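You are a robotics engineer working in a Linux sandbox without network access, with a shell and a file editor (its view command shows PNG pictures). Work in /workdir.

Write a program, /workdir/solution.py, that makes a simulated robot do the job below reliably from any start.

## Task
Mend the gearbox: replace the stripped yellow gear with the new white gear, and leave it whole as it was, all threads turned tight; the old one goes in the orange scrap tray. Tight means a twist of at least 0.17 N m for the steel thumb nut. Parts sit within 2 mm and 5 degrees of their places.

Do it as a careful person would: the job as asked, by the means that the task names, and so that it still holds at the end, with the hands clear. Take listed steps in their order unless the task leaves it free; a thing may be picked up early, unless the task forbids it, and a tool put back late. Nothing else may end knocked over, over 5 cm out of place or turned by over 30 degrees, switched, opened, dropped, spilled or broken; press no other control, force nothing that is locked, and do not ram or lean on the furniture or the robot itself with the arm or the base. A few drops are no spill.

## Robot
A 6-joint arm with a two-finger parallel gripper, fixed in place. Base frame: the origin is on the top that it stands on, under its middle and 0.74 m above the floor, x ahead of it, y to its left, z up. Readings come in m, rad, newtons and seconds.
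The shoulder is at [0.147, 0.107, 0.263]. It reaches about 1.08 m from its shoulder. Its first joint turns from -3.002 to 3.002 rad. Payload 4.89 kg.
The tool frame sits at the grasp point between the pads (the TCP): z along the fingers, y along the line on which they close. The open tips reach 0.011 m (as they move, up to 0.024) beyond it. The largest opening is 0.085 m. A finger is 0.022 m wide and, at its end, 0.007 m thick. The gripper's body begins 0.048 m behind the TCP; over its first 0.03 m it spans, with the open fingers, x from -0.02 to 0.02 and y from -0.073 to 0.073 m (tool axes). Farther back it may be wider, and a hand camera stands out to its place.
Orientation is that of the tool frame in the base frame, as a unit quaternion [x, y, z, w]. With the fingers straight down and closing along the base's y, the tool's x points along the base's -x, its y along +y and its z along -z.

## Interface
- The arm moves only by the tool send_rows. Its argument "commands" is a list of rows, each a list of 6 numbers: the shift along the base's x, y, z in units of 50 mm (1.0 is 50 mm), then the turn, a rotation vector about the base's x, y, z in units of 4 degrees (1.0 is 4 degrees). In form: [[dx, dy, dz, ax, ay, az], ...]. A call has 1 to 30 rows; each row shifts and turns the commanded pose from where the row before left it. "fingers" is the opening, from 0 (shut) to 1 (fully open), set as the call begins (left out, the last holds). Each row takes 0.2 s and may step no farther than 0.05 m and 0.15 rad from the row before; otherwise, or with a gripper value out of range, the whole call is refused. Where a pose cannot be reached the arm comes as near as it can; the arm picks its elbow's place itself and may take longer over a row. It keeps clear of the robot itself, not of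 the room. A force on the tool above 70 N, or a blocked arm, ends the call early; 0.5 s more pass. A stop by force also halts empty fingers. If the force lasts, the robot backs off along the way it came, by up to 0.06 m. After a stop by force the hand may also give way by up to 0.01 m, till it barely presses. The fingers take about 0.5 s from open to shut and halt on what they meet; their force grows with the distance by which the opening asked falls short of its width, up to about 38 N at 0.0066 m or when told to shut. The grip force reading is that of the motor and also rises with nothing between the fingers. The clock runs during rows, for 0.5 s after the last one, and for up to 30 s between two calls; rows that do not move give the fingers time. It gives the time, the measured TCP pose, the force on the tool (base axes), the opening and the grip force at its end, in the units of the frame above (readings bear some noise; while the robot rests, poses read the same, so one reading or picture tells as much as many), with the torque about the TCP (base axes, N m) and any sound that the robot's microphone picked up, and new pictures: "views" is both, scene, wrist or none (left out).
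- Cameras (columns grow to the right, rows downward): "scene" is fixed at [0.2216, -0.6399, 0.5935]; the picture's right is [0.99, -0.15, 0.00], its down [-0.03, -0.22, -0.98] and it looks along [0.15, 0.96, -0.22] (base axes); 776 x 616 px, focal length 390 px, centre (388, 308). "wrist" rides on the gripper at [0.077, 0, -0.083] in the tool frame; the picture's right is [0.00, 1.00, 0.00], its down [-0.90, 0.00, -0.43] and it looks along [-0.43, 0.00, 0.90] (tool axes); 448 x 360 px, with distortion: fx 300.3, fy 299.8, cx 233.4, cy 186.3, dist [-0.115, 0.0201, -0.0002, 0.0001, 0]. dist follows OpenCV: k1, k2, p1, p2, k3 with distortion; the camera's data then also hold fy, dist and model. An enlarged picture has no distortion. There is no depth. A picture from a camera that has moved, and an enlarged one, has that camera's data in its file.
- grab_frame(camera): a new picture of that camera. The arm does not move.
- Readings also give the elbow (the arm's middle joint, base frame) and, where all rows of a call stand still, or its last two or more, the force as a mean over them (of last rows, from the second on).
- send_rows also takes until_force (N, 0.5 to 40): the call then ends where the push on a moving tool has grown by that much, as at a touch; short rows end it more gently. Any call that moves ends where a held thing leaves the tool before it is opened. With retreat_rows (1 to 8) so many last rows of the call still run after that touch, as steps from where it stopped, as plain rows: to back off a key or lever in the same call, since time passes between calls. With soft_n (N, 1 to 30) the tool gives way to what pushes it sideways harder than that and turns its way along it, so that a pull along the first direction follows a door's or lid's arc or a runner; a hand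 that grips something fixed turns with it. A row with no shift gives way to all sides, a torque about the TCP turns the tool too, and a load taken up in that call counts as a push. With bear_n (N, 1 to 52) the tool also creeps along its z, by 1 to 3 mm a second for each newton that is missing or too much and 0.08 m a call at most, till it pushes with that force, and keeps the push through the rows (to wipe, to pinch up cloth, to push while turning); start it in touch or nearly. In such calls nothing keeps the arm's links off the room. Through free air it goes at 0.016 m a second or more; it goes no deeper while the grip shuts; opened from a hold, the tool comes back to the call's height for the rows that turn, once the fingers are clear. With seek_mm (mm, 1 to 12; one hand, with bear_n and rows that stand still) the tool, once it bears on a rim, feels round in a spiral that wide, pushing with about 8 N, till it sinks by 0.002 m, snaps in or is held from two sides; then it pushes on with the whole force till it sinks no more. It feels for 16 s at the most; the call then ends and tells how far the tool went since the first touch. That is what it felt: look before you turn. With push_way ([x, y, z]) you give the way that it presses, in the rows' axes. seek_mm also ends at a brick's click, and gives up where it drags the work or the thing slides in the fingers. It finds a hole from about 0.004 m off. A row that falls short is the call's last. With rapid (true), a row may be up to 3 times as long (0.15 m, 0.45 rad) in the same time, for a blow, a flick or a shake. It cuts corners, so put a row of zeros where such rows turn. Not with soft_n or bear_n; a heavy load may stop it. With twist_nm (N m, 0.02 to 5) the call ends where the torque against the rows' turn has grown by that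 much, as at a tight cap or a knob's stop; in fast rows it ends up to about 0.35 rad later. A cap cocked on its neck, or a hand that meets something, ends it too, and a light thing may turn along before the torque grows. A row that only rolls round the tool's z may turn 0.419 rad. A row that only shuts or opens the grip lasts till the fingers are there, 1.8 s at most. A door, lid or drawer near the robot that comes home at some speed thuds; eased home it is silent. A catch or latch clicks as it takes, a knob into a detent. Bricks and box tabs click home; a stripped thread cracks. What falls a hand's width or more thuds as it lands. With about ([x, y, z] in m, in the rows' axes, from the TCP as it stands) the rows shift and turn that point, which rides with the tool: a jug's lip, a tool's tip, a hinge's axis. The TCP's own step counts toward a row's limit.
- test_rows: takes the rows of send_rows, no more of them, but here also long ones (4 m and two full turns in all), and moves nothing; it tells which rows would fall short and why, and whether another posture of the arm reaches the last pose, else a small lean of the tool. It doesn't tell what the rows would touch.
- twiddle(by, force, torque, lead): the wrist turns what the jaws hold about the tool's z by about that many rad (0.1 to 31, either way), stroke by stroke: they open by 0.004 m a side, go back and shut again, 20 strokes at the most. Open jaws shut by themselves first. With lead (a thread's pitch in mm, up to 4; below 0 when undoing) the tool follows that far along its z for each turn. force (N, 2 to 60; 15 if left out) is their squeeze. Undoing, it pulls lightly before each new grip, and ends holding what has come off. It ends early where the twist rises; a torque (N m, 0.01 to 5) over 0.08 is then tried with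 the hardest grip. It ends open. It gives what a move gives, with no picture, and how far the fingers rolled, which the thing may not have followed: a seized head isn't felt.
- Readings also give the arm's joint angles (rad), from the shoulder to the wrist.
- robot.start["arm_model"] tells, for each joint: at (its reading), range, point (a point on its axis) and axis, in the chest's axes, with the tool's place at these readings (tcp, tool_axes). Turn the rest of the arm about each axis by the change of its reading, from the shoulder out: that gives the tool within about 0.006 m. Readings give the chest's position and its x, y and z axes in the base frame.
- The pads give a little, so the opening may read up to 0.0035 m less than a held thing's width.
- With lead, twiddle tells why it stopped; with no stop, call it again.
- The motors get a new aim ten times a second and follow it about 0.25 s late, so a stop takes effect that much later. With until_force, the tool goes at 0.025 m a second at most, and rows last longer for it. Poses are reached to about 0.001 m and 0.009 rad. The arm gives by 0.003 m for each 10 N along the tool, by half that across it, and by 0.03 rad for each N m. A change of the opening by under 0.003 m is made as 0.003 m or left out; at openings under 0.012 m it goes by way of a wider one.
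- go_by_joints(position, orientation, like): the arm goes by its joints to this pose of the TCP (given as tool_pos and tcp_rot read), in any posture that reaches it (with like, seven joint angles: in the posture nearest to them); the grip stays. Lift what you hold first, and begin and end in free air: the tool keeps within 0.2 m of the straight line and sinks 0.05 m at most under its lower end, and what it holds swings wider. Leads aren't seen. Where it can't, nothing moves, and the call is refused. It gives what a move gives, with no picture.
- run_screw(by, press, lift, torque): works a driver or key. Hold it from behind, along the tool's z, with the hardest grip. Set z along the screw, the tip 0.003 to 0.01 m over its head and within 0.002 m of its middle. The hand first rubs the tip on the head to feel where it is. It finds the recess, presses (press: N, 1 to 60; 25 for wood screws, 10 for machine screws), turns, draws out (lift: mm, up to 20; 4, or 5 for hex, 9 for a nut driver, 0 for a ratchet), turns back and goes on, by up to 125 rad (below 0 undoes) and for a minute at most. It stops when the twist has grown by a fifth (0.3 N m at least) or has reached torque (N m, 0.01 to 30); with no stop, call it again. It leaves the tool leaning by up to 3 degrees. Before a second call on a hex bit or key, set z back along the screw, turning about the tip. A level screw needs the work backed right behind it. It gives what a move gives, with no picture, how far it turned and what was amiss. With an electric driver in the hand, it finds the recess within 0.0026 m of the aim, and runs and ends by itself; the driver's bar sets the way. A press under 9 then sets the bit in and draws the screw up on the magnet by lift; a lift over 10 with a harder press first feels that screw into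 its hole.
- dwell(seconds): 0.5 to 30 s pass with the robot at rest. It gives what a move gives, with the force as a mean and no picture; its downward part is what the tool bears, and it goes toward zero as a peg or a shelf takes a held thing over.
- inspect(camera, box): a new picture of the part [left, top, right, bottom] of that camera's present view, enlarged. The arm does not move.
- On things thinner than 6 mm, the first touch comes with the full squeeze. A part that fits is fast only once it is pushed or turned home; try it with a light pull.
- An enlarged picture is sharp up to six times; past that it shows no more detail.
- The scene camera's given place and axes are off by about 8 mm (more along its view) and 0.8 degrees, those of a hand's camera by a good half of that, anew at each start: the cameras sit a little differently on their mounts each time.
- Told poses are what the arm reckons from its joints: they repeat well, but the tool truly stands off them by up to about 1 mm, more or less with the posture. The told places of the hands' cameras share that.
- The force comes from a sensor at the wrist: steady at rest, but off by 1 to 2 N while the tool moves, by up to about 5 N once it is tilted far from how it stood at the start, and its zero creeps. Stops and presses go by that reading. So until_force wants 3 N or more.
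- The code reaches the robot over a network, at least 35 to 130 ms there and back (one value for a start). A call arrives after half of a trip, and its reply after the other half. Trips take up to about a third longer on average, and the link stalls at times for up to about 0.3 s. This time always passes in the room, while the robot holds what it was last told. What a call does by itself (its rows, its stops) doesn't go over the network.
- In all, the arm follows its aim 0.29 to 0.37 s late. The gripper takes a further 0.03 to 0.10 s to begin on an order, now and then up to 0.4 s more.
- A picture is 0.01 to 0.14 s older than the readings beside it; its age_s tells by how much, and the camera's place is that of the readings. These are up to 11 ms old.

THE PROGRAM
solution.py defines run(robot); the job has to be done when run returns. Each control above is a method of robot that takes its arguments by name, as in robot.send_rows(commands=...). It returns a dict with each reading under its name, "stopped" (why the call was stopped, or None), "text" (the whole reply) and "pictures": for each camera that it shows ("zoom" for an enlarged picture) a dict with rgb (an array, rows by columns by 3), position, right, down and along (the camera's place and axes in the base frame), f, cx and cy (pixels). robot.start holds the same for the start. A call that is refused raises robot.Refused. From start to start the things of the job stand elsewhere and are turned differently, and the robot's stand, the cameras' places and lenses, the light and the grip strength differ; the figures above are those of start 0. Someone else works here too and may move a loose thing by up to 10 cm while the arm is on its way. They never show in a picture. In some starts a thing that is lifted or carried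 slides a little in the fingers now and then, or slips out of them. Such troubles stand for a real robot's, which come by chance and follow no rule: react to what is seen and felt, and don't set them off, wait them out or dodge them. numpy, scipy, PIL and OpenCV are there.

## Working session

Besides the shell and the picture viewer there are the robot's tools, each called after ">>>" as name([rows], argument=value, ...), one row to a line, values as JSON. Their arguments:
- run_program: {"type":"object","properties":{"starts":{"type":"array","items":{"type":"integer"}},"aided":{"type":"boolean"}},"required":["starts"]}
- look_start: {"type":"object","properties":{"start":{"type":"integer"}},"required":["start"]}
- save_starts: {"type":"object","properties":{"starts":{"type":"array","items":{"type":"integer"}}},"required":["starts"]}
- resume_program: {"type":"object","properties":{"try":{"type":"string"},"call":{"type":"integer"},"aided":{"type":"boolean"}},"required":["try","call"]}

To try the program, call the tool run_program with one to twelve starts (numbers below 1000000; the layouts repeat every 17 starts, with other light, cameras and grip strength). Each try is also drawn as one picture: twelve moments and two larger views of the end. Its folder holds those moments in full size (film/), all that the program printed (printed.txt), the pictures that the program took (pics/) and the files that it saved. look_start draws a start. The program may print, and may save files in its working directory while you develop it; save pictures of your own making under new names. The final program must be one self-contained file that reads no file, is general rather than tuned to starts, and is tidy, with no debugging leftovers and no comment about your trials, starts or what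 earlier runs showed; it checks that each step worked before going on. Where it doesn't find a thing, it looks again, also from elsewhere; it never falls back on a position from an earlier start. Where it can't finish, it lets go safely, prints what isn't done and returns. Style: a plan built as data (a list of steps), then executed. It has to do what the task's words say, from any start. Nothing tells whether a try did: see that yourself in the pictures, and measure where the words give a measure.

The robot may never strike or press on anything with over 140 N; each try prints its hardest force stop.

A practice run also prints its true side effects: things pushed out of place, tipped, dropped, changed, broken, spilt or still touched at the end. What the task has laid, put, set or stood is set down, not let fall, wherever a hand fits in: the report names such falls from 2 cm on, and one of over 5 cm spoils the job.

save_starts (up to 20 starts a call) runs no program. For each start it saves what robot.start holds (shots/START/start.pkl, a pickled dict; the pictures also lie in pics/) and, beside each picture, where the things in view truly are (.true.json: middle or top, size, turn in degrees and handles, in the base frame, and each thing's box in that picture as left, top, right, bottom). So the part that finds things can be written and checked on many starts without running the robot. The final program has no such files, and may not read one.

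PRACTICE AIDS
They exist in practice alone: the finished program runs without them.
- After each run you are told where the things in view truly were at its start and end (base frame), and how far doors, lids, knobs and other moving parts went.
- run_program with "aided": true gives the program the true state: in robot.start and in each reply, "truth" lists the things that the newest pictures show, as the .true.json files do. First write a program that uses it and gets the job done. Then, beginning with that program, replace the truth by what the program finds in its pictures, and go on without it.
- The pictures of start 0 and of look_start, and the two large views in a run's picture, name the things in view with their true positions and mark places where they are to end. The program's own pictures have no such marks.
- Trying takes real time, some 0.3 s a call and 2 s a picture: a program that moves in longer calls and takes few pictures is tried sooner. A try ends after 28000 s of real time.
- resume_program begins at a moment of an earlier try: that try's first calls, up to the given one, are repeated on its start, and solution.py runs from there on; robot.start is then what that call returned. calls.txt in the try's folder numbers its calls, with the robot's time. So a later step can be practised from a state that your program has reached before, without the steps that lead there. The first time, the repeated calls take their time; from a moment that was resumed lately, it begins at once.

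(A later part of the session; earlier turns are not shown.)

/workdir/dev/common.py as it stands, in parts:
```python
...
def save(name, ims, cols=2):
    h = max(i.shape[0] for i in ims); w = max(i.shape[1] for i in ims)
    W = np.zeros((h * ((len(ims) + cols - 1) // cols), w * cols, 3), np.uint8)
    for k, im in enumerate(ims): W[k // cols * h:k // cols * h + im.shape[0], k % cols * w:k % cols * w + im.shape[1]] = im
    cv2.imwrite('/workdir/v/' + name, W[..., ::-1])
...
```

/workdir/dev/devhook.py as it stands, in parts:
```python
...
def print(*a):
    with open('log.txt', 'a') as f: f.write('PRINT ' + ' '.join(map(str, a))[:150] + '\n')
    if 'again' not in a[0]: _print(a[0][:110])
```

```bash
cd /workdir && cmp solution.py final_030.py && echo same && wc -l solution.py && ls runs | tail -20 && cat runs/030_start406/printed.txt
```

```text
same
1482 solution.py
029_start303
029_start304
029_start305
029_start306
029_start307
029_start308
029_start333
030_start401
030_start402
030_start403
030_start404
030_start405
030_start406
030_start407
030_start408
030_start409
030_start410
030_start411
030_start412
031_start406
the aluminium gear did not go on; trying again
The gearbox is mended.
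```

```bash
cd /workdir && sed -n 270,320p runs/030_start406/calls.txt; ls runs/030_start406 runs/030_start406/film
```

```text
270 810.7 s send_rows
271 810.8 s grab_frame
272 812.8 s send_rows
273 812.9 s inspect
274 815.2 s test_rows
275 817.5 s send_rows
276 817.6 s inspect
277 819.5 s test_rows
278 821.0 s send_rows
279 822.4 s send_rows
280 826.5 s send_rows
281 829.0 s send_rows
282 829.9 s send_rows
283 833.4 s send_rows
284 835.9 s send_rows
285 836.0 s grab_frame
286 837.9 s send_rows
287 838.0 s inspect
288 840.2 s send_rows
289 843.7 s send_rows
290 847.2 s send_rows
291 849.9 s send_rows
292 851.2 s send_rows
293 851.4 s grab_frame
294 853.2 s send_rows
295 853.3 s inspect
296 855.4 s send_rows
297 858.9 s send_rows
298 862.4 s send_rows
299 865.1 s send_rows
300 866.5 s send_rows
301 866.6 s grab_frame
302 868.5 s send_rows
303 868.6 s inspect
304 871.0 s send_rows
305 874.5 s send_rows
306 878.0 s send_rows
307 880.9 s send_rows
308 883.6 s send_rows
309 888.6 s send_rows
310 892.0 s send_rows
311 893.7 s send_rows
312 896.0 s send_rows
313 898.1 s test_rows
314 899.5 s send_rows
315 899.5 s inspect
316 901.8 s test_rows
317 903.5 s send_rows
318 904.8 s send_rows
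319 908.9 s send_rows
320 911.5 s send_rows
runs/030_start406:
calls.txt
film
film.png
pics
printed.txt
solution.py

runs/030_start406/film:
00_0s.png
01_28s.png
02_58s.png
03_85s.png
04_172s.png
05_302s.png
06_485s.png
07_627s.png
08_777s.png
09_961s.png
10_1227s.png
11_1520s.png
```

```bash
cd /workdir && cat src/p3*.py | sed -n 1,420p
```

```text
# ---------------------------------------------------------------- the arm and its camera

DOWN = np.diag([-1.0, 1.0, -1.0, 1.0])      # turns an upright pose into a tool pose with the fingers down, and back
TRAVEL = 137.0                              # at this height the tool and what it holds clear all on the board
FULL_OPENING = 85.0
WRIST_RANGE = 2.95


class Mishap(Exception):
    """Something didn't go as meant; the step can be tried afresh."""


class OutOfReach(Mishap):
    """The arm fell short of a pose."""


class Stuck(Exception):
    """The job can't go on."""


def hand_yaw(tool):
    return yaw_of(tool @ DOWN)


def azimuth(matrix):
    return np.arctan2(matrix[1, 3], matrix[0, 3])


def tip_reach(opening):
    """How far the fingertips stand out beyond the TCP: the fingers swing on 57 mm links."""
    return np.sqrt(57.15 ** 2 - (opening / 2 - 4.9) ** 2) - 33.35


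def hand_solids(opening):
    """Boxes round the fingers, the palm, the knuckles and the camera, in the tool frame."""
    half = opening / 2
    tiers = [(tip_reach(opening), 11, 4), (0, 11, 6.5), (-22, 14, 15)]
    fingers = [block(0, side * (half + y), -48, z, x, y) for z, x, y in tiers for side in (-1, 1)]
    palm, knuckles = block(0, 0, -110, -44, 20, 47 + half / 2), block(0, 0, -110, -58, 14, 62 + half / 4)
    return fingers + [palm, knuckles, block(80, 0, -110, -60, 20, 22)]


def hand_points(opening):
    """Points on the front of the hand and round the wrist, in the tool frame."""
    corners = list(product((-1, 0, 1), (-1, 1), (1,)))
    front = [solid.middle + solid.half * corner for solid in hand_solids(opening) for corner in corners]
    return np.vstack([front] + [ring(z, 62, points=12)[:, :3] for z in (-110, -240)])


def clearance(points, bodies):
    """The least distance from the points to the bodies or to anything under them."""
    least = np.inf
    for place, solids in bodies:
        local = mapped(inverse(place), points)
        for solid in solids:
            offset = local - solid.middle
            beyond = np.column_stack([np.abs(offset[:, :2]), offset[:, 2]]) - solid.half
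            if solid.round:
                beyond = np.column_stack([np.linalg.norm(offset[:, :2], axis=1) - solid.half[0], beyond[:, 2]])
            least = min(least, (np.linalg.norm(np.maximum(beyond, 0), axis=1) + np.minimum(beyond.max(1), 0)).min())
    return least


class Arm:
    def __init__(self, robot):
        self.robot = robot
        self.reading = robot.start
        self.aim = self.tool        # the commanded pose
        self.held = None
        self.headroom = 0.0         # how much higher than usual the held part has to be carried
        self.backdrop = []          # what may stand behind the board
        self.mount = np.eye(4)
        self.lens = View(robot.start['pictures']['wrist'], self.mount)
        self.camera = inverse(self.tool) @ self.lens.told

    @property
    def tool(self):
        return pose(1000 * np.array(self.reading['tool_pos']), Rotation.from_quat(self.reading['tcp_rot']).as_rotvec())

    @property
    def opening(self):
        return 1000 * self.reading['gripper_width']

    def check_hold(self):
        if self.held and self.opening < self.held.width - 5:
            part, self.held = self.held, None
            raise Mishap(f'the {part.name} slipped out of the fingers')

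    def rows(self, poses):
        return [np.append((end - start)[:3, 3] / 50, np.degrees(turn_between(start, end)) / 4).tolist()
                for start, end in zip([self.aim, *poses], poses)]

    def safe(self, poses):
        """Whether the hand keeps off the backdrop on its way through the poses."""
        gaps = [clearance(mapped(each, hand_points(self.opening)), self.backdrop) for each in [self.aim, *poses]]
        return min(gaps) >= min(gaps[0], 0) - 1

    def reaches(self, target, *further):
        above = lifted(target, max(0.0, TRAVEL - target[2, 3]))
        poses = self.route(above)[::4] + [above, target, *further]
        return self.safe(poses) and 'would fall short' not in self.robot.test_rows(commands=self.rows(poses))

    def follow(self, poses, **options):
        """Run through the poses, one a row; true if the arm was stopped on the way."""
        for start in range(0, len(poses), 30):
            batch = poses[start:start + 30]
            self.reading = self.robot.send_rows(commands=self.rows(batch), **options)
            self.aim = batch[-1]
            short = 'out of reach' in self.reading['text']
            if short or self.reading['stopped']:
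                self.aim = self.tool
                break
        self.check_hold()
        if short:
            raise OutOfReach('the arm could not reach where it was sent')
        return bool(self.reading['stopped'])

    def wrist_angle(self, target):
        """About where the last joint would stand with the tool at the target."""
        swing = wrapped(azimuth(target) - azimuth(self.aim))
        return wrapped(self.reading['joint angles'][-1] + swing - hand_yaw(target) + hand_yaw(self.aim))

    def route(self, target, step=35.0):
        """Poses on the straight way to the target, turning the way that the wrist allows."""
        start = self.aim
        spin = self.reading['joint angles'][-1] + wrapped(azimuth(target) - azimuth(start)) - self.wrist_angle(target)
        shift, lean = target[:3, 3] - start[:3, 3], turn_between(start, level(yaw=-spin) @ target)
        count = int(1.3 * max(np.linalg.norm(shift) / step, (abs(spin) + np.linalg.norm(lean)) / 0.14)) + 2
        paces = np.minimum(np.minimum(np.arange(count), np.arange(count)[::-1]) + 1, 1 + count / 6)
        poses = []
        for share in np.cumsum(paces) / paces.sum():
            poses.append(level(yaw=share * spin) @ pose(turn=share * lean) @ start)
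            poses[-1][:3, 3] = start[:3, 3] + share * shift
        return poses + [target]

    def move(self, target, step=35.0):
        """Go to the target through free air."""
        poses = self.route(target, step)
        if not self.safe(poses):
            raise OutOfReach('the hand would touch what stands behind the board')
        if self.follow(poses):
            raise Mishap(f'the arm was stopped: {self.reading["stopped"]}')
        drift = inverse(self.aim) @ self.tool
        self.aim = self.aim @ pose(0.3 * drift[:3, 3], 0.3 * turn_between(np.eye(4), drift))

    def feel(self, target, step, force):
        """Creep to a target that is turned like the tool; true if it met this force on the way."""
        start = self.aim
        shift, turn = target[:3, 3] - start[:3, 3], turn_between(start, target)
        count = int(max(np.linalg.norm(shift) / step, np.linalg.norm(turn) / 0.05)) + 1
        shares = np.arange(1, count + 1) / count
        poses = [pose(start[:3, 3] + share * shift, share * turn) @ pose(-start[:3, 3]) @ start for share in shares]
        return self.follow(poses + [target], until_force=force)

    def wiggle(self, radius):
        """Press down lightly and circle, so that a held part finds its way past an edge."""
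        circle = ring(-1.5, radius, points=8)[:, :3].tolist()
        self.follow([level(*shift) @ self.aim for shift in [circle[0]] + 2 * circle + [(0, 0, -1.5)]], until_force=14)

    def rise(self, height=TRAVEL, step=25.0):
        if self.aim[2, 3] < height - 3:
            self.move(lifted(self.aim, height - self.aim[2, 3]), step)

    def travel(self, target):
        """Up, across and gently down to the target; true if something was met on the way down."""
        height = max(TRAVEL + (self.headroom if self.held else 0.0), target[2, 3])
        self.rise(height)
        above = lifted(target, height - target[2, 3])
        self.move(above, 25.0 if self.held else 40.0)
        return height > target[2, 3] + 0.5 and self.feel(target, 5, 8)

    def swing(self, target):
        """Go by the joints to a target high above the tables; false if there is no way."""
        self.rise(target[2, 3])
        try:
            self.reading = self.robot.go_by_joints(position=(target[:3, 3] / 1000).tolist(),
                                                   orientation=Rotation.from_matrix(target[:3, :3]).as_quat().tolist(),
                                                   like=list(self.reading['joint angles']))
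        except self.robot.Refused:
            return False
        self.aim = self.tool if self.reading['stopped'] else target
        return True

    def set_fingers(self, opening):
        self.held = None
        self.follow([self.aim] * 4, fingers=min(1.0, opening / FULL_OPENING))

    def twiddle(self, **options):
        self.reading = self.robot.twiddle(**options)
        self.aim = self.tool
        return self.reading['stopped'] or ''

    def gaze(self, point, distance, yaw, lean):
        """The tool pose, at this yaw and lean, from which the camera has the point in the middle of its picture."""
        tool = level(yaw=yaw) @ pose(turn=(0, lean, 0)) @ DOWN
        tool[:3, 3] = np.asarray(point) - mapped(tool @ self.camera, distance * UP)
        return tool

    def view(self, picture):
        half = self.opening / 2
        fingers = [block(0, side * (half + 12), -60, tip_reach(self.opening), 11.5, 12.5) for side in (-1, 1)]
        return View(picture, self.mount, [(self.tool, fingers)])

    def look(self):
        return self.view(self.robot.grab_frame(camera='wrist')['pictures']['wrist'])

    def zoom(self, point, radius):
        """An enlarged picture of all within the radius of a point."""
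        lens = self.lens
        lens.told, lens.mount = self.tool @ self.camera, self.mount
        share = np.clip(2 * radius * lens.focal[1] / np.linalg.norm(point - lens.frame[:3, 3]) / lens.size[1], 1 / 6, 1)
        size = np.rint(share * lens.size)
        corner = np.clip(np.rint(lens.project(point) - size / 2), 0, lens.size - size)
        box = [int(value) for value in (*corner, *(corner + size))]
        return self.view(self.robot.inspect(camera='wrist', box=box)['pictures']['zoom'])
```

```bash
cd /workdir && ls src; ls runs/030_start406/pics | awk -F_ '$1>=270 && $1<=345' | tr '\n' ' '
```

```text
p0_head.py
p1_shapes.py
p2_vision.py
p3_arm.py
p4_job.py
270_wrist.json 270_wrist.png 272_zoom.json 272_zoom.png 279_wrist.json 279_wrist.png 281_zoom.json 281_zoom.png 284_zoom.json 284_zoom.png 294_wrist.json 294_wrist.png 296_zoom.json 296_zoom.png 303_wrist.json 303_wrist.png 305_zoom.json 305_zoom.png 308_zoom.json 308_zoom.png 318_wrist.json 318_wrist.png 320_zoom.json 320_zoom.png 326_wrist.json 326_wrist.png 328_zoom.json 328_zoom.png 335_wrist.json 335_wrist.png 337_zoom.json 337_zoom.png 
```

```bash
cd /workdir && sed -n 1,400p src/p4_job.py
```

```text
# ---------------------------------------------------------------- the job

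TIP_GAP = 2.0           # fingertips stay this far above the underside of what they grip
MARGIN = 14.0           # the fingers come down this much wider than the part,
TIGHT_MARGIN = 6.0      # or this much where there is little room
STANDOFF = 30.0         # from so far back the fingers come in along their own direction
GAPS = (18, 10, 3)      # round the parts laid aside: the widest that there is room for
PITCH = 1.0             # of the thumb nuts' thread
TIGHT = 0.24            # N m
MAP_CELL, MAP_CELLS = 2.0, 200
MAP = np.dstack(np.broadcast_arrays(*np.meshgrid(*[np.arange(-MAP_CELLS, MAP_CELLS + 1) * MAP_CELL] * 2), BOARD_TOP))
LEANS = (-0.65, 1.0)    # how far the hand may lean near the board, with its camera down and with it up
ATTEMPTS = 10

# how far along a part the fingers grip it, how far they lean from its axis, and how far their tips pass its waist
Hold = namedtuple('Hold', 'offset lean depth')
# tool: its pose; room: the least distance from the hand to other things
Grip = namedtuple('Grip', 'tool opening hold room')


def square(part):
    """The usual hold on a part."""
    return Hold(0.0, 0.0, part.waist - TIP_GAP - (1.0 if part.threaded else 0.0))


def holding(part, hold, yaw):
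    """The tool's pose in a part that it has this hold on."""
    slant = pose(turn=(0, hold.lean, 0))
    return level(hold.offset, 0, part.waist, yaw) @ slant @ level(z=tip_reach(part.width) - hold.depth) @ DOWN


def leftover(hold):
    """How far from upright a part stays when it is set down from this hold."""
    return hold.lean - np.clip(hold.lean, *LEANS)


class Job:
    def __init__(self, robot):
        self.robot = robot
        self.arm = Arm(robot)
        self.housing = None                 # its pose; the origin is on the table under its middle
        self.bench = None                   # the housing's pose at the outset, which the board's map is drawn in
        self.facing = 0.0                   # the hand's usual yaw in the housing: 0 or pi
        self.seated = [YELLOW, *STACK]
        self.loose = {}                     # the pose where each loose part was last seen
        self.kept = {}                      # the spot kept free for each part that is yet to come off
        self.hold = None                    # on the part in the hand
        self.tray = None
        self.board = None                   # for each cell of the map, whether it is bare board
        self.green = None                   # the board's colour
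        self.ground = []                    # the board and the table
        self.in_reach = {}                  # for points of the board, whether the arm gets there
        self.tried = []                     # the tool's poses in the grips that have failed on the present part

    # ---- what is where

    @property
    def yaw(self):
        """The hand's usual yaw."""
        return yaw_of(self.housing) + self.facing

    def place_of(self, part):
        return self.housing @ part.seat if part in self.seated else self.loose.get(part)

    def note_loose(self, part, place):
        self.loose[part] = place
        if part in self.seated:
            self.seated.remove(part)

    def note_seated(self, part):
        self.loose.pop(part, None)
        if part not in self.seated:
            self.seated.append(part)

    def bodies(self, *without):
        parts = [part for part in (*self.seated, *self.loose) if part not in without]
        bodies = [(self.housing, HOUSING.solids)] + [(self.place_of(part), part.shape.solids) for part in parts]
        return bodies + ([] if self.tray is None else [(self.tray, TRAY.solids)])

    def possible(self, part, place):
        """Whether a part can rest in this pose: not afloat, not sunk into anything fixed, not where another one is."""
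        outline, around = mapped(place, part.shape.edges[:, :3]), self.ground + self.arm.backdrop
        others = [other.middle(self.place_of(other)) for other in (*self.seated, *self.loose) if other is not part]
        return (clearance(outline, self.bodies(part) + around) < 6
                and clearance(outline, self.bodies(part, *self.loose) + around) > -4
                and all(np.linalg.norm(middle - part.middle(place)) > 4 for middle in others))

    def floor_under(self, point):
        """The height of the tray's floor, the board or the table, whichever is under a point."""
        below = level(*point[:2], -1)
        if self.tray is not None and apart(below, self.tray) < 50:
            return TRAY_FLOOR
        return BOARD_TOP if clearance(below[None, :3, 3], self.ground[:1]) < 0 else 0.0

    def over(self, place):
        """The tool at travel height and at its usual yaw above a pose."""
        return level(place[0, 3], place[1, 3], max(TRAVEL, place[2, 3] + 50), self.yaw) @ DOWN

    def held_place(self):
        """Where the held part is if it hasn't slid in the fingers."""
        return self.arm.tool @ inverse(holding(self.arm.held, self.hold, self.facing))

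    def bare(self, points):
        """Which of these points lay over bare board at the outset."""
        cells = np.rint(mapped(inverse(self.bench), points)[:, :2] / MAP_CELL).astype(int) + MAP_CELLS
        return self.board[tuple(np.clip(cells, 0, 2 * MAP_CELLS).T[::-1])]

    def hover(self, place, yaw=0.0, lean=0.2, distance=340):
        """Bring the camera high above a pose, or as near to that as is safe."""
        x, y, z = mapped(inverse(self.bench), place[:3, 3])
        point = mapped(self.bench, (np.clip(x, -260, 260), np.clip(y, -140, 20), z))
        with suppress(OutOfReach):
            self.arm.travel(self.arm.gaze(point, distance, yaw_of(self.bench) + self.facing + yaw, lean))

    def overviews(self, near=None, yaw=0.0):
        """Pictures of the whole board and the poses that they are of, beginning near a pose."""
        stations = [self.bench @ level(x, -20, BOARD_TOP) for x in (0, 220, -220)]
        for station in stations if near is None else [level(*near[:2, 3], BOARD_TOP)] + stations:
            self.hover(station, yaw)
            yield station, self.arm.look()

    def fit_housing(self, view, guess):
        """The score and exact pose of the housing near a guess; the score is less if little of it is in sight."""
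        stack = [(guess @ part.seat, part.shape.solids) for part in self.seated]
        place = fit([view], HOUSING, guess, bodies=stack)
        in_sight = len(view.outline(HOUSING, place, stack)[0])
        return view.agreement(HOUSING, place, stack) * min(1.0, in_sight / 120), place

    def find_housing(self):
        """Measure the housing's pose; false if it had been moved, or had to be looked for from further off."""
        arm = self.arm
        for attempt in range(4):
            if attempt > 1:
                self.hover(self.bench @ level(0, -90), attempt - 2.0)
            view = arm.look()
            if arm.held:
                view.bodies.append((self.held_place(), arm.held.shape.solids))
            reach, span = (12, 0.14) if attempt == 0 else (130, np.pi / 2)
            guesses = [place for _, place in search(view, HOUSING, self.housing, reach, turns(HOUSING, 1, span), 1, 3)]
            score, place = max((self.fit_housing(view, guess) for guess in [self.housing, *guesses]), key=first)
            dev('housing', self, view, HOUSING, place, score)
            if score > 0.5:
                moved, self.housing = apart(place, self.housing), place
                return attempt < 2 and moved < 5
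        raise Stuck('the gearbox is not to be seen')

    def come_over(self, part):
        """Bring the hand above a part's seat, measuring the housing on the way from where its near end is in sight."""
        ahead = np.cos(self.facing)
        station = level(ahead * min(ahead * part.seat[0, 3], -11), 60 if self.arm.held is COVER else 0)
        for _ in range(4):
            self.arm.travel(self.over(self.housing @ station))
            if self.find_housing():
                return self.arm.travel(self.over(self.housing @ part.seat))
        raise Stuck('the gearbox does not stay in one place')

    def examine(self, part, guess, reach):
        """The part's pose if an enlarged picture shows it near the guess and in its plane, or else None."""
        view = self.arm.zoom(mapped(guess, part.rim * UP), radius_of(part.shape) + reach + 4)
        bodies = self.bodies(part)
        score, place = pin_down(view, part, guess, reach, bodies=bodies)
        free_score, free_place = pin_down(view, part, place, 1.5, FREE, bodies)
        if free_score > score + 0.12:
            off = inverse(place) @ free_place
            score = free_score if abs(off[2, 3]) < 1.5 and tilt_of(off) < 0.07 else 0.0
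        dev('examine ' + part.name, self, view, part.shape, place, score)
        return place if score > part.sure and self.possible(part, place) else None

    def study(self, part, guess):
        """The part's pose if pictures from several sides show it, lying in any way, near the guess; or else None."""
        views = []
        for yaw, lean in [(0, 0.4)] + [(yaw, -0.3) for yaw in np.radians([0, 45, 90, 135])]:
            self.hover(guess, yaw, lean, 310)
            views.append(self.arm.zoom(part.middle(guess), radius_of(part.shape) + 40))
        found = make_out(views, part, guess, self.bodies(part))
        score, place = max(((score * self.possible(part, place), place) for score, place in found), key=first)
        dev('study ' + part.name, self, views, part.shape, place, score, guess)
        return place if score > 0.42 else None

    def sits(self, part):
        """Whether the part is on its seat, seen with the hand above it."""
        seat = self.housing @ part.seat
        place = self.examine(part, seat, 4)
        return (place is not None and np.linalg.norm((place - seat)[:3, 3]) < 1.5
                and (part is not COVER or abs(wrapped(yaw_of(place) - yaw_of(seat))) < 0.05))

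    def patches(self, view, part):
        """The poses of what a picture shows on the board other than the board and the things that are known."""
        colours = view.plan(self.bench, BOARD_TOP, MAP_CELLS, MAP_CELL)
        plain = np.linalg.norm(chroma(colours) - self.green, axis=2) < 0.04
        seen = np.zeros(self.board.shape, np.uint8)
        seen[self.board] = view.shows(mapped(self.bench, MAP[self.board]), self.bodies(part))
        odd = cv2.morphologyEx(cv2.erode(seen, np.ones((5, 5))) & ~plain, cv2.MORPH_OPEN, np.ones((2, 2)))
        boxes = [cv2.minAreaRect(MAP[cells[:, 1], cells[:, 0], :2].astype(np.float32)) for cells in blobs(odd, 25)]
        return [self.bench @ level(*middle, BOARD_TOP + 8, long_way(*extent)) for middle, *extent in boxes[:3]]

    def sightings(self, part):
        """Search for a loose part, giving its pose or None after each close look."""
        known = [self.loose[part]] if part in self.loose else []
        taken = [mapped(self.place_of(other), other.rim * UP)
                 for other in (*self.seated, *self.loose) if other is not part and other is not COVER]
        for yaw in (0.0, np.pi / 2):
            patches, hints, studied = [], [], []
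            for station, view in self.overviews(*known, yaw=yaw):
                spots = [spot for spot in spot_parts(view, part, station, (BOARD_TOP, 45, 80), taken)
                         if clearance(spot[None, :3, 3], self.arm.backdrop) > 0][:2]
                dev('spots ' + part.name, self, view, part.rough, (spots + [station])[0], 0)
                for spot in spots:
                    floor = self.floor_under(spot[:3, 3])
                    top = view.on_level(view.project(mapped(spot, part.rim * UP)), floor + part.rim)[0]
                    yield self.examine(part, level(*top[:2], floor, yaw_of(spot)), 12)
                patches, hints = patches + self.patches(view, part), hints + spots[:1]
            on_gearbox = [self.housing @ level(x, 0, 65) for x in (0, -50, 50)]
            for guess in patches + known + hints[:1] + on_gearbox + hints[1:]:
                if all(np.linalg.norm((guess - other)[:3, 3]) > 20 for other in studied):
                    studied.append(guess)
                    yield self.study(part, guess)

    def look_for(self, part):
        place = next((place for place in self.sightings(part) if place is not None), None)
        if place is None:
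            raise Stuck(f'the {part.name} is not to be seen')
        self.loose[part] = place

    def confirm(self, part):
        """Come above a loose part and measure its pose there; false if it isn't seen where it was."""
        guess, place = self.loose[part], None
        if tilt_of(guess) < 0.5:
            tool = self.best_grip(part, guess).tool
            with suppress(OutOfReach):
                self.arm.travel(tool @ level(z=max(TRAVEL - tool[2, 3], 30) / tool[2, 2]))
                place = self.examine(part, guess, 10)
        self.loose[part] = guess if place is None else place
        return place is not None

    def locate(self, part):
        """Find a part and measure its pose."""
        if part in self.seated or not self.confirm(part):
            self.come_over(part)
            if self.sits(part):
                self.note_seated(part)
            else:
                self.note_loose(part, self.place_of(part))
                self.look_for(part)
                self.confirm(part)
        return self.place_of(part)

    def find_tray(self):
        near = None if self.tray is None else level(*self.tray[:2, 3], 0, yaw_of(self.bench) + self.facing) @ level(70)
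        for yaw in (0.0, np.pi / 2):
            for _, view in self.overviews(near, yaw):
                tray = spot_tray(view)
                if tray is not None:
                    dev('tray', self, view, TRAY, tray, view.agreement(TRAY, tray))
                    self.tray = tray
                    return
        raise Stuck('the scrap tray is not to be seen')

    def in_hand(self):
        """The held part's pose in the tool frame."""
        arm, part, guess = self.arm, self.arm.held, self.held_place()
        view = arm.zoom(mapped(guess, part.rim * UP), min(radius_of(part.shape), 45) + 8)
        score, place = max((pin_down(view, part, lifted(guess, -drop), 7, FREE) for drop in (0, 3)), key=first)
        dev('in hand ' + part.name, self, view, part.shape, place, score)
        return inverse(arm.tool) @ place if score > part.sure else None

    # ---- taking and laying down

    def grips(self, part, place):
        """The holds that the hand can take on a loose part, each with the tool's pose and the pads' skew."""
        if part is COVER:
            ways = [(self.facing + skew, abs(skew)) for skew in (-0.2, -0.1, 0.0, 0.1, 0.2)]
            holds = [square(part)._replace(offset=offset) for offset in range(-60, 61, 10)]
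        else:
            ways = [(self.yaw - yaw_of(place) + turn, 0.0) for turn in np.radians(np.arange(0, 360, 15))]
            holds = [square(part)]
        holds += [Hold(0.0, lean, depth) for lean in np.radians(range(-168, 181, 12)) if lean for depth in (0, 3, 6)]
        for hold, (yaw, skew) in product(holds, ways):
            tool = place @ holding(part, hold, yaw)
            if (tilt_of(tool @ DOWN) < -LEANS[0] and abs(self.arm.wrist_angle(tool)) < WRIST_RANGE
                    and not any(apart(tool, old) < 7 and abs(tool[:3, 1] @ old[:3, 1]) > 0.9 for old in self.tried)):
                yield hold, tool, skew

    def room(self, tool, opening, obstacles):
        """The least distance from the hand in this pose to the obstacles, and to the studs and shafts."""
        return min(clearance(mapped(tool, hand_points(opening)), obstacles),
                   clearance(mapped(self.housing, PINS), [(tool, hand_solids(opening))]) - 3)

    def best_grip(self, part, place):
        """The grip on a loose part that has room for the hand and is nearest to the usual one."""
        obstacles, rated = self.bodies(part) + self.arm.backdrop, []
        for (hold, tool, skew), margin in product(self.grips(part, place), (MARGIN, TIGHT_MARGIN)):
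            opening = part.width + margin
            room = min(8, self.room(tool, opening, obstacles),
                       8 * clearance(mapped(tool, hand_points(part.width)), self.ground))
            tips = [(x, side * (opening / 2 + y), tip_reach(opening))
                    for x in range(-12, 13, 3) for y in (2, 5, 8) for side in (-1, 1)]
            merit = 10 * min(room, 1.5) + room + margin + 20 * self.bare(mapped(tool, tips)).mean() + 60 * (room > 1)
            merit -= abs(hold.offset) / 2 + 100 * skew + 40 * abs(tool[2, 1]) + abs(wrapped(hand_yaw(tool) - self.yaw))
            if hold.lean:
                merit -= 36 - min(hold.depth, 4) + 3 * abs(hold.lean) + 25 * abs(leftover(hold))
            rated.append((merit, Grip(tool, opening, hold, room)))
        for _, grip in sorted(rated, key=first, reverse=True)[:60]:
            if self.arm.reaches(grip.tool @ level(z=-STANDOFF), grip.tool):
                return grip
        return Grip(self.over(place), part.width + MARGIN, square(part), -np.inf)

    def pushes(self, part, place):
        """The straight pushes on a part that have room: how free it lies then, the tool's first pose and its shift."""
        obstacles, middle = self.bodies(part) + self.arm.backdrop, part.middle(place)
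        outline = mapped(place, part.shape.edges[:, :3])
        least, height = min(clearance(outline, obstacles), 0) - 1, outline[:, 2].min() + TIP_GAP + tip_reach(0)
        for heading, turn in product(yaw_of(place) + np.radians(range(0, 360, 15)), np.radians(range(0, 360, 90))):
            way = level(yaw=heading)[:3, 0]
            start = middle + way * (((outline - middle) @ way).min() - 14)
            tool = level(*start[:2], height, heading + turn) @ DOWN
            shifts = way * np.linspace(0, radius_of(part.shape) + 20, 12)[:, None]
            if (abs(self.arm.wrist_angle(tool)) < WRIST_RANGE and self.floor_under(middle + shifts[-1]) > 0
                    and all(self.room(level(*shift) @ tool, 0, obstacles) > 1
                            and clearance(outline + shift, obstacles) > least for shift in shifts)):
                freedom = np.mean([clearance(piece + shifts[-1], obstacles) for piece in np.array_split(outline, 8)])
                yield freedom, tool, level(*shifts[-1])

    def push_clear(self, part, place):
        """Push a part that the fingers can't get round away from what is near; false if there is no way to."""
        arm = self.arm
        for _, tool, shift in sorted(self.pushes(part, place), key=first, reverse=True):
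            if arm.reaches(tool, shift @ tool):
                arm.set_fingers(0)
                if not arm.travel(tool):
                    arm.feel(shift @ tool, 3, 8)
                    dev('pushed', self)
                    self.loose[part], self.tried = level(*(arm.tool - tool)[:2, 3]) @ place, []
                    arm.move(level(*-4 * unit(shift[:3, 3])) @ arm.aim)
                arm.rise()
                return True
        return False

    def close_in(self, tool):
        """Bring the open fingers down round a part."""
        arm = self.arm
        if arm.travel(tool @ level(z=-STANDOFF)) or arm.feel(tool, 4, 8) or (inverse(tool) @ arm.tool)[2, 3] < -2:
            raise Mishap('the fingers met something on their way down')

    def take(self, part):
        """Find a part, take the usual hold on it and lift it clear."""
        arm = self.arm
        place = self.locate(part)
        stud = self.stud_under(part, place)
        if stud or part in self.seated:
            grip = Grip(place @ holding(part, square(part), self.facing), part.width + MARGIN, square(part), np.inf)
        else:
            grip = self.best_grip(part, place)
        dev('grip %s opening %d room %.1f' % (np.round(grip.hold, 2), grip.opening, grip.room), self)
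        if grip.room < 0.5 and (self.push_clear(part, place) or grip.room < -3):
            raise Mishap(f'the fingers had no room round the {part.name}')
        self.tried.append(grip.tool)
        arm.set_fingers(grip.opening)
        if stud:
            self.unscrew(part, stud, place[2, 3])
        else:
            self.close_in(grip.tool)
            arm.set_fingers(0)
        if abs(arm.opening - part.width) > 1.2:
            raise Mishap(f'the fingers missed the {part.name}')
        dev('gripped ' + part.name, self)
        arm.held, self.hold, self.tried = part, grip.hold, []
        arm.headroom = 0.0 if grip.hold == square(part) and tilt_of(place) < 0.1 else 30.0
        self.note_loose(part, place)
        arm.rise(max(TRAVEL + arm.headroom, arm.aim[2, 3] + 20), 12.0)
        del self.loose[part]
        if grip.hold != square(part):
            raise Mishap(f'the {part.name} has to be laid straight first')

    def reachable(self, x, y, margin):
        """Whether the arm can work within the margin all round this point of the board."""
        for corner in product(*[((value - margin) // 30 * 30, (value + margin) // 30 * 30 + 30) for value in (x, y)]):
            if corner not in self.in_reach:
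                self.in_reach[corner] = self.arm.reaches(lifted(self.over(self.bench @ level(*corner)), 30 - TRAVEL))
            if not self.in_reach[corner]:
                return False
        return True

    def landing(self, part, hold):
        """The tool's pose above a spot when it touches down there with a part, held as upright as can be."""
        tool = holding(part, hold._replace(lean=hold.lean - leftover(hold)), self.facing)
        outline = mapped(tool @ inverse(holding(part, hold, self.facing)), part.shape.edges[:, :3])
        return lifted(tool, -np.vstack([outline, mapped(tool, hand_points(part.width))])[:, 2].min())

    def free_spot(self, part, hold, gap, yaw=0.0, avoid=()):
        """The pose nearest to its seat where a part lies on bare board with this gap round it and the fingers."""
        half = np.array([radius_of(part.shape) + (14 if leftover(hold) else 2), part.width / 2 + 16])
        cells = (half[::1 if yaw else -1] / MAP_CELL).astype(int)
        bare = cv2.erode(self.board.astype(np.uint8), np.ones(2 * cells + 1))
        spots = [(x, y) for x, y, _ in MAP[::5, ::5][bare[::5, ::5] > 0] if abs(x) <= 280]
        footprint = [(x * half[0], y * half[1], 0) for x in np.linspace(-1, 1, 13) for y in np.linspace(-1, 1, 9)]
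        tool = self.landing(part, hold)
        points = np.vstack([footprint, mapped(tool, hand_points(part.width + MARGIN))])
        obstacles = self.bodies(part) + self.arm.backdrop + [(spot, [drum(0, 0, 30, 30)]) for spot in avoid]
```

```bash
cd /workdir && sed -n 400,800p src/p4_job.py
```

```text
        obstacles = self.bodies(part) + self.arm.backdrop + [(spot, [drum(0, 0, 30, 30)]) for spot in avoid]
        if hold == square(part):
            obstacles += [(spot, other.shape.solids) for other, spot in self.kept.items() if other is not part]
        for x, y in sorted(spots, key=lambda point: apart(self.bench @ level(*point), self.housing @ part.seat)):
            spot = self.bench @ level(x, y, BOARD_TOP, yaw)
            if (clearance(mapped(spot, points), obstacles) > gap and self.reachable(x, y, gap)
                    and (not hold.lean or self.arm.reaches(spot @ tool))):
                return spot
        return None

    def set_down(self, part, spot, leeway=5.5):
        """Lower the held part on to a spot and let go; false, and still holding it, if something lies there."""
        arm = self.arm
        tool = spot @ self.landing(part, self.hold)
        if arm.travel(lifted(tool, 10)) or not arm.feel(lifted(tool, -10), 1, 4):
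            return False
        dev('touch %.1f ' % (arm.tool[2, 3] - tool[2, 3]) + part.name, self)
        if arm.tool[2, 3] > tool[2, 3] + leeway:
            return False
        arm.set_fingers(part.width + 10)
        self.loose[part] = spot
        arm.rise()
        return True

    def lay_aside(self, part):
        avoid, yaws = [], (0.0, np.pi / 2, -np.pi / 2)
        for _ in range(6):
            spots = (self.free_spot(part, self.hold, gap, yaw, avoid) for yaw in yaws for gap in GAPS)
            spot = next((spot for spot in spots if spot is not None), None)
            if spot is None:
                self.kept = {}
            elif self.set_down(part, spot, 5.5 + 2 * len(avoid)):
                return
            else:
                avoid.append(spot)
        raise Stuck(f'there is no room on the board for the {part.name}')

    # ---- shafts and threads

    def stud_under(self, part, place):
        """The nut's seat if this part is a nut that stands on a stud."""
        seats = [nut for nut in (FIRST_NUT, SECOND_NUT) if apart(self.housing @ nut.seat, place) < 4]
        return seats[0] if part.threaded and seats and place[2, 3] > 70 else None

    def grip_nut(self, stud, height):
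        """Bring the open fingers round a nut whose underside is at this height on the stud."""
        self.come_over(stud)
        self.close_in(self.housing @ level(stud.seat[0, 3], 0, height) @ holding(stud, square(stud), self.facing))

    def unscrew(self, part, stud, height):
        for _ in range(6):
            self.grip_nut(stud, height)
            reason = self.arm.twiddle(by=-15, force=30, lead=-PITCH)
            dev('undo', self)
            if self.arm.reading['finger_force'] > 5 and abs(self.arm.opening - part.width) < 3:
                return
            height = min(height + PITCH * 15 / (2 * np.pi), part.entry - 3)
            self.note_loose(part, self.housing @ level(stud.seat[0, 3], 0, height))
        raise Mishap(f'the {part.name} did not come off ({reason})')

    def screw_tight(self, part, height):
        """Turn a nut that rests on its stud, with its underside at this height, till a fresh grip finds it tight."""
        for _ in range(8):
            reason = self.arm.twiddle(by=15, force=20, lead=PITCH, torque=TIGHT)
            rolled = float(self.arm.reading['fingers rolled'])
            dev('do up', self)
            if 'twist' in reason and rolled < 1.5:
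                return
            height = max(height - PITCH * rolled / (2 * np.pi), part.seat[2, 3])
            self.loose[part] = self.housing @ level(part.seat[0, 3], 0, height)
            self.grip_nut(part, height)
        raise Mishap(f'the {part.name} did not come tight')

    def slide_on(self, part, tool):
        """Slide the held part down its shaft, to where the tool has this pose; true if it got there."""
        arm = self.arm
        depth = part.entry - part.seat[2, 3]
        arm.move(lifted(tool, depth + 6), 10.0)
        goal = lifted(tool, 6.5) if part.threaded else tool
        for push in range(5):
            if push:
                arm.wiggle(0.5 + 0.4 * push)
            ahead = lifted(arm.aim, goal[2, 3] - arm.aim[2, 3])
            mouth = lifted(ahead, depth - 6)
            if arm.aim[2, 3] < mouth[2, 3] + 1 or part.threaded or not arm.feel(mouth, 1, 6 + push):
                arm.feel(lifted(ahead, -4), 1 if depth < 20 else 2, 6 + push)
            dev('push %d %.1f ' % (push, arm.tool[2, 3] - goal[2, 3]) + part.name, self)
            if arm.tool[2, 3] < goal[2, 3] + 1.2:
                return bool(arm.reading['stopped'])
        return False

    def put_on(self, part):
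        """Put the held part on its seat and let go of it, or for a nut, rest it on its stud; true if that worked."""
        arm = self.arm
        for _ in range(3):
            self.come_over(part)
            held = self.in_hand()
            if held is None or tilt_of(DOWN @ held) > 0.045 or abs(held[0, 3]) > 7:
                return False
            twist = 0.0 if part.threaded else wrapped(yaw_of(DOWN @ held) + self.facing, part.shape.period)
            tool = self.housing @ part.seat @ level(yaw=self.facing - twist) @ DOWN @ pose(-held[:3, 3])
            if self.slide_on(part, tool):
                return True
            arm.rise(step=10.0)
        return False

    # ---- the steps of the plan

    def find_gearbox(self):
        arm = self.arm
        scene = View(self.robot.start['pictures']['scene'], np.eye(4))
        patches = [np.median(scene.on_level(pixels, BOARD_TOP), axis=0)
                   for pixels in blobs(tints(scene.image)['green'], 800)[:3]]
        points = [point for point in patches if 300 < np.linalg.norm(point[:2]) < 900]
        points += list(polar(550, np.radians([0, -45, -90, -135, 45, 90, 135]), BOARD_TOP, 0)[:, :3])
        arm.set_fingers(FULL_OPENING)
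        for point in points:
            if not arm.swing(arm.gaze(point, 460, np.arctan2(point[1], point[0]), 0.3)):
                continue
            view = arm.look()
            self.housing = spot_gearbox(view)
            if self.housing is not None:
                dev('gearbox', self, view, GEARBOX, self.housing, 0)
                self.facing = 0.0 if abs(wrapped(yaw_of(self.housing) - azimuth(self.housing))) < np.pi / 2 else np.pi
                return
        raise Stuck('the gearbox is not to be seen')

    def learn_camera(self):
        arm = self.arm
        arm.move(lifted(self.over(self.housing), arm.aim[2, 3] - TRAVEL))
        views = []
        for turn, lean, height in ((0, 0.45, 170), (0, -0.35, 155), (-1.5, 0, 150), (1.5, 0, 150), (0, 0, 150)):
            arm.move(level(*self.housing[:2, 3], height, self.yaw + turn) @ pose(turn=(0, lean, 0)) @ DOWN)
            views.append(arm.look())
        mount, housing = calibrate(views, self.housing)
        for view in views:
            dev('calibrate', self, view, GEARBOX, housing, view.agreement(GEARBOX, housing))
        if min(view.agreement(GEARBOX, housing) for view in views) < 0.6:
            self.find_gearbox()
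            raise Mishap('the views of the gearbox did not agree')
        arm.mount, self.housing, self.bench = mount, housing, housing

    def survey_board(self):
        plain, specks, patch = np.zeros(MAP.shape[:2], bool), np.zeros(MAP.shape[:2], bool), np.ones((3, 3))
        for _, view in self.overviews():
            colours = view.plan(self.bench, BOARD_TOP, MAP_CELLS, MAP_CELL)
            seen = view.shows(mapped(self.bench, MAP.reshape(-1, 3))).reshape(plain.shape)
            seen, light = cv2.erode(seen.astype(np.uint8), np.ones((7, 7))) > 0, colours.sum(2)
            if self.green is None:
                self.green = np.median(chroma(colours)[seen & (np.abs(MAP) < (140, 110, np.inf)).all(2)], axis=0)
            plain |= seen & (np.linalg.norm(chroma(colours) - self.green, axis=2) < 0.03)
            specks |= seen & (cv2.morphologyEx(light, cv2.MORPH_GRADIENT, patch) > 0.3 * light)
            if self.tray is None:
                self.tray = spot_tray(view)
        self.board = (cv2.morphologyEx(plain.astype(np.uint8), cv2.MORPH_CLOSE, patch) > 0) & ~specks
        corners = MAP[tuple(blobs(self.board, 1)[0].T[::-1])]
        (x, y, _), (half_x, half_y, _) = (corners.max(0) + corners.min(0)) / 2, np.ptp(corners, axis=0) / 2
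        board, table = block(x, y, 0, BOARD_TOP, half_x, half_y), block(0, 0, -10, 0, 1000, 1000)
        self.ground = [(self.bench, [board]), (self.bench, [table])]
        easel = self.bench @ pose((0, y + half_y + 12, 0), (-0.3, 0, 0))        # the leaflet leans back
        self.arm.backdrop = [(easel, [block(0, 200, 0, 310, 500, 200)])]
        dev('board', self)
        if self.tray is None:
            self.find_tray()

    def plan_spots(self):
        self.arm.travel(self.over(self.housing))
        for gap in GAPS:
            self.kept = {}
            for part in sorted(STACK, key=lambda part: -radius_of(part.shape)):
                spot = self.free_spot(part, square(part), gap)
                if spot is not None:
                    self.kept[part] = spot
            dev('gap %d: ' % gap + str({part.name[:5]: (inverse(self.bench) @ spot)[:2, 3].round().tolist() for part, spot in self.kept.items()}), self)
            if len(self.kept) == len(STACK):
                return
        raise Stuck('there is too little room on the board for the parts')

    def remove(self, part):
        self.take(part)
        self.lay_aside(part)
        place = self.examine(part, self.loose[part], 8)
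        if place is None:
            raise Mishap(f'the {part.name} does not lie where it was put')
        self.loose[part] = place
        self.kept.pop(part, None)

    def scrap(self, part):
        self.take(part)
        self.find_tray()
        yaw = yaw_of(self.housing) + wrapped(yaw_of(self.tray) - yaw_of(self.housing), np.pi / 2)
        floor = level(*self.tray[:2, 3], TRAY_FLOOR, yaw)
        spots = (floor @ pose((x, 0, abs(lean) * part.width / 2), (0, lean, 0))
                 for lean in (0, 0.15, -0.15, 0.3, -0.3) for x in (0, 18, -18))
        tool = lifted(self.landing(part, self.hold), -10)
        spot = next((spot for spot in spots if self.arm.reaches(spot @ tool)), floor)
        if not self.set_down(part, spot):
            raise Mishap('something is in the way in the tray')
        self.loose[part] = level(*spot[:2, 3], TRAY_FLOOR, yaw)

    def check_scrap(self, part):
        place = self.examine(part, self.loose[part], 10)
        self.loose[part] = self.locate(part) if place is None else place
        self.find_tray()
        if apart(self.loose[part], self.tray) > 40:
            self.scrap(part)
            raise Mishap(f'the {part.name} did not lie in the tray')

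    def install(self, part):
        arm = self.arm
        self.take(part)
        if not self.put_on(part):
            raise Mishap(f'the {part.name} did not go on')
        if part.threaded:
            arm.held = None
            self.loose[part] = lifted(self.housing @ part.seat, 6.5)
            self.screw_tight(part, part.seat[2, 3] + 6.5)
        arm.set_fingers(part.width + 12)
        self.loose[part] = self.housing @ part.seat
        self.come_over(part)
        if not self.sits(part):
            raise Mishap(f'the {part.name} is not seated')
        self.note_seated(part)

    def withdraw(self):
        self.arm.rise(260)
        self.arm.set_fingers(FULL_OPENING)

    # ---- when a step goes wrong

    def recover(self, part):
        """Get the hand empty and clear, ready for another go."""
        arm = self.arm
        if arm.held:
            self.lay_aside(arm.held)
        elif part is not None:
            if self.place_of(part) is None:
                self.loose[part] = level(*arm.aim[:2, 3], self.floor_under(arm.aim[:3, 3]), yaw_of(self.housing))
            if arm.reading['finger_force'] > 5:
                arm.set_fingers(max(part.width, arm.opening) + TIGHT_MARGIN)
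        arm.rise()

    def let_go(self):
        """Put down whatever is in the hand, if need be where it is, and draw back."""
        arm = self.arm
        with suppress(Mishap, Stuck):
            self.recover(None)
        if arm.held:
            with suppress(Mishap):
                arm.feel(lifted(arm.aim, -arm.aim[2, 3]), 2, 5)
        arm.set_fingers(arm.opening + 10)
        arm.rise(260)

    def carry_out(self, action, part):
        for attempt in range(ATTEMPTS):
            try:
                if attempt:
                    self.recover(part)
                return action(self) if part is None else action(self, part)
            except Mishap as mishap:
                print(f'{mishap}; trying again')
                dev('mishap', self)
        raise Stuck('it kept going wrong')


def make_plan():
    """The steps in their order: what each is called, what does it, and the part that it is about."""
    plan = [('find the gearbox', Job.find_gearbox, None),
            ('measure the wrist camera on it', Job.learn_camera, None),
            ('map the board and find the scrap tray', Job.survey_board, None),
            (f'find the {WHITE.name}', Job.look_for, WHITE),
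            ('choose where to lay the parts', Job.plan_spots, None)]
    plan += [(f'take the {part.name} off', Job.remove, part) for part in reversed(STACK)]
    plan += [(f'put the {YELLOW.name} in the scrap tray', Job.scrap, YELLOW),
             ('see that it lies there', Job.check_scrap, YELLOW)]
    plan += [(f'put the {part.name} on', Job.install, part) for part in (WHITE, *STACK)]
    return plan + [('draw the hand back', Job.withdraw, None)]


def run(robot):
    job, plan = Job(robot), make_plan()
    for index, (_, action, part) in enumerate(plan):
        try:
            dev('step ' + plan[index][0], job)
            job.carry_out(action, part)
        except Exception as trouble:
            dev('gave up', job)
            print(f'Gave up: {trouble}. Not done: ' + '; '.join(step[0] for step in plan[index:]))
            with suppress(Mishap, robot.Refused):
                job.let_go()
            return
    print('The gearbox is mended.')
```

```bash
cd /workdir && python - <<'E'
from PIL import Image, ImageDraw
import json
d='runs/030_start406/pics/'
names=['279_wrist','281_zoom','284_zoom','294_wrist','296_zoom','303_wrist','305_zoom','308_zoom','318_wrist','320_zoom','326_wrist','328_zoom','335_wrist','337_zoom']
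import os
allp=sorted([f[:-4] for f in os.listdir(d) if f.endswith('.png')], key=lambda s:int(s.split('_')[0]))
sel=[n for n in allp if 279<=int(n.split('_')[0])<=375]
print(sel)
W,H=400,322
im=Image.new('RGB',(W*5,H*((len(sel)+4)//5)))
for i,n in enumerate(sel):
    p=Image.open(d+n+'.png').convert('RGB').resize((W,H))
    ImageDraw.Draw(p).text((5,5),n,fill=(255,0,0))
    im.paste(p,((i%5)*W,(i//5)*H))
    j=json.load(open(d+n+'.json'))
    print(n,[round(x*1000,1) for x in j['position']], j.get('clock'))
im.save('/tmp/m.png')
E
```

```text
['279_wrist', '281_zoom', '284_zoom', '294_wrist', '296_zoom', '303_wrist', '305_zoom', '308_zoom', '318_wrist', '320_zoom', '326_wrist', '328_zoom', '335_wrist', '337_zoom', '349_zoom', '359_wrist', '361_zoom', '368_wrist', '370_zoom', '373_zoom']
279_wrist [457.0, 95.5, 219.9] None
281_zoom [457.0, 95.5, 219.9] None
284_zoom [609.1, 165.4, 220.0] None
294_wrist [458.2, 96.3, 219.8] None
296_zoom [487.2, 96.1, 219.1] None
303_wrist [457.2, 95.9, 219.5] None
305_zoom [487.6, 95.4, 220.3] None
308_zoom [329.1, 94.6, 219.9] None
318_wrist [457.4, 95.7, 219.3] None
320_zoom [457.3, 95.7, 219.3] None
326_wrist [457.3, 95.4, 220.8] None
328_zoom [457.3, 95.4, 220.8] None
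335_wrist [457.3, 95.8, 221.2] None
337_zoom [457.3, 95.8, 221.2] None
349_zoom [328.3, 95.1, 219.9] None
359_wrist [457.5, 96.1, 219.5] None
361_zoom [457.5, 96.1, 219.5] None
368_wrist [457.5, 95.6, 220.2] None
370_zoom [457.5, 95.6, 220.2] None
373_zoom [579.0, -34.5, 220.2] None
```

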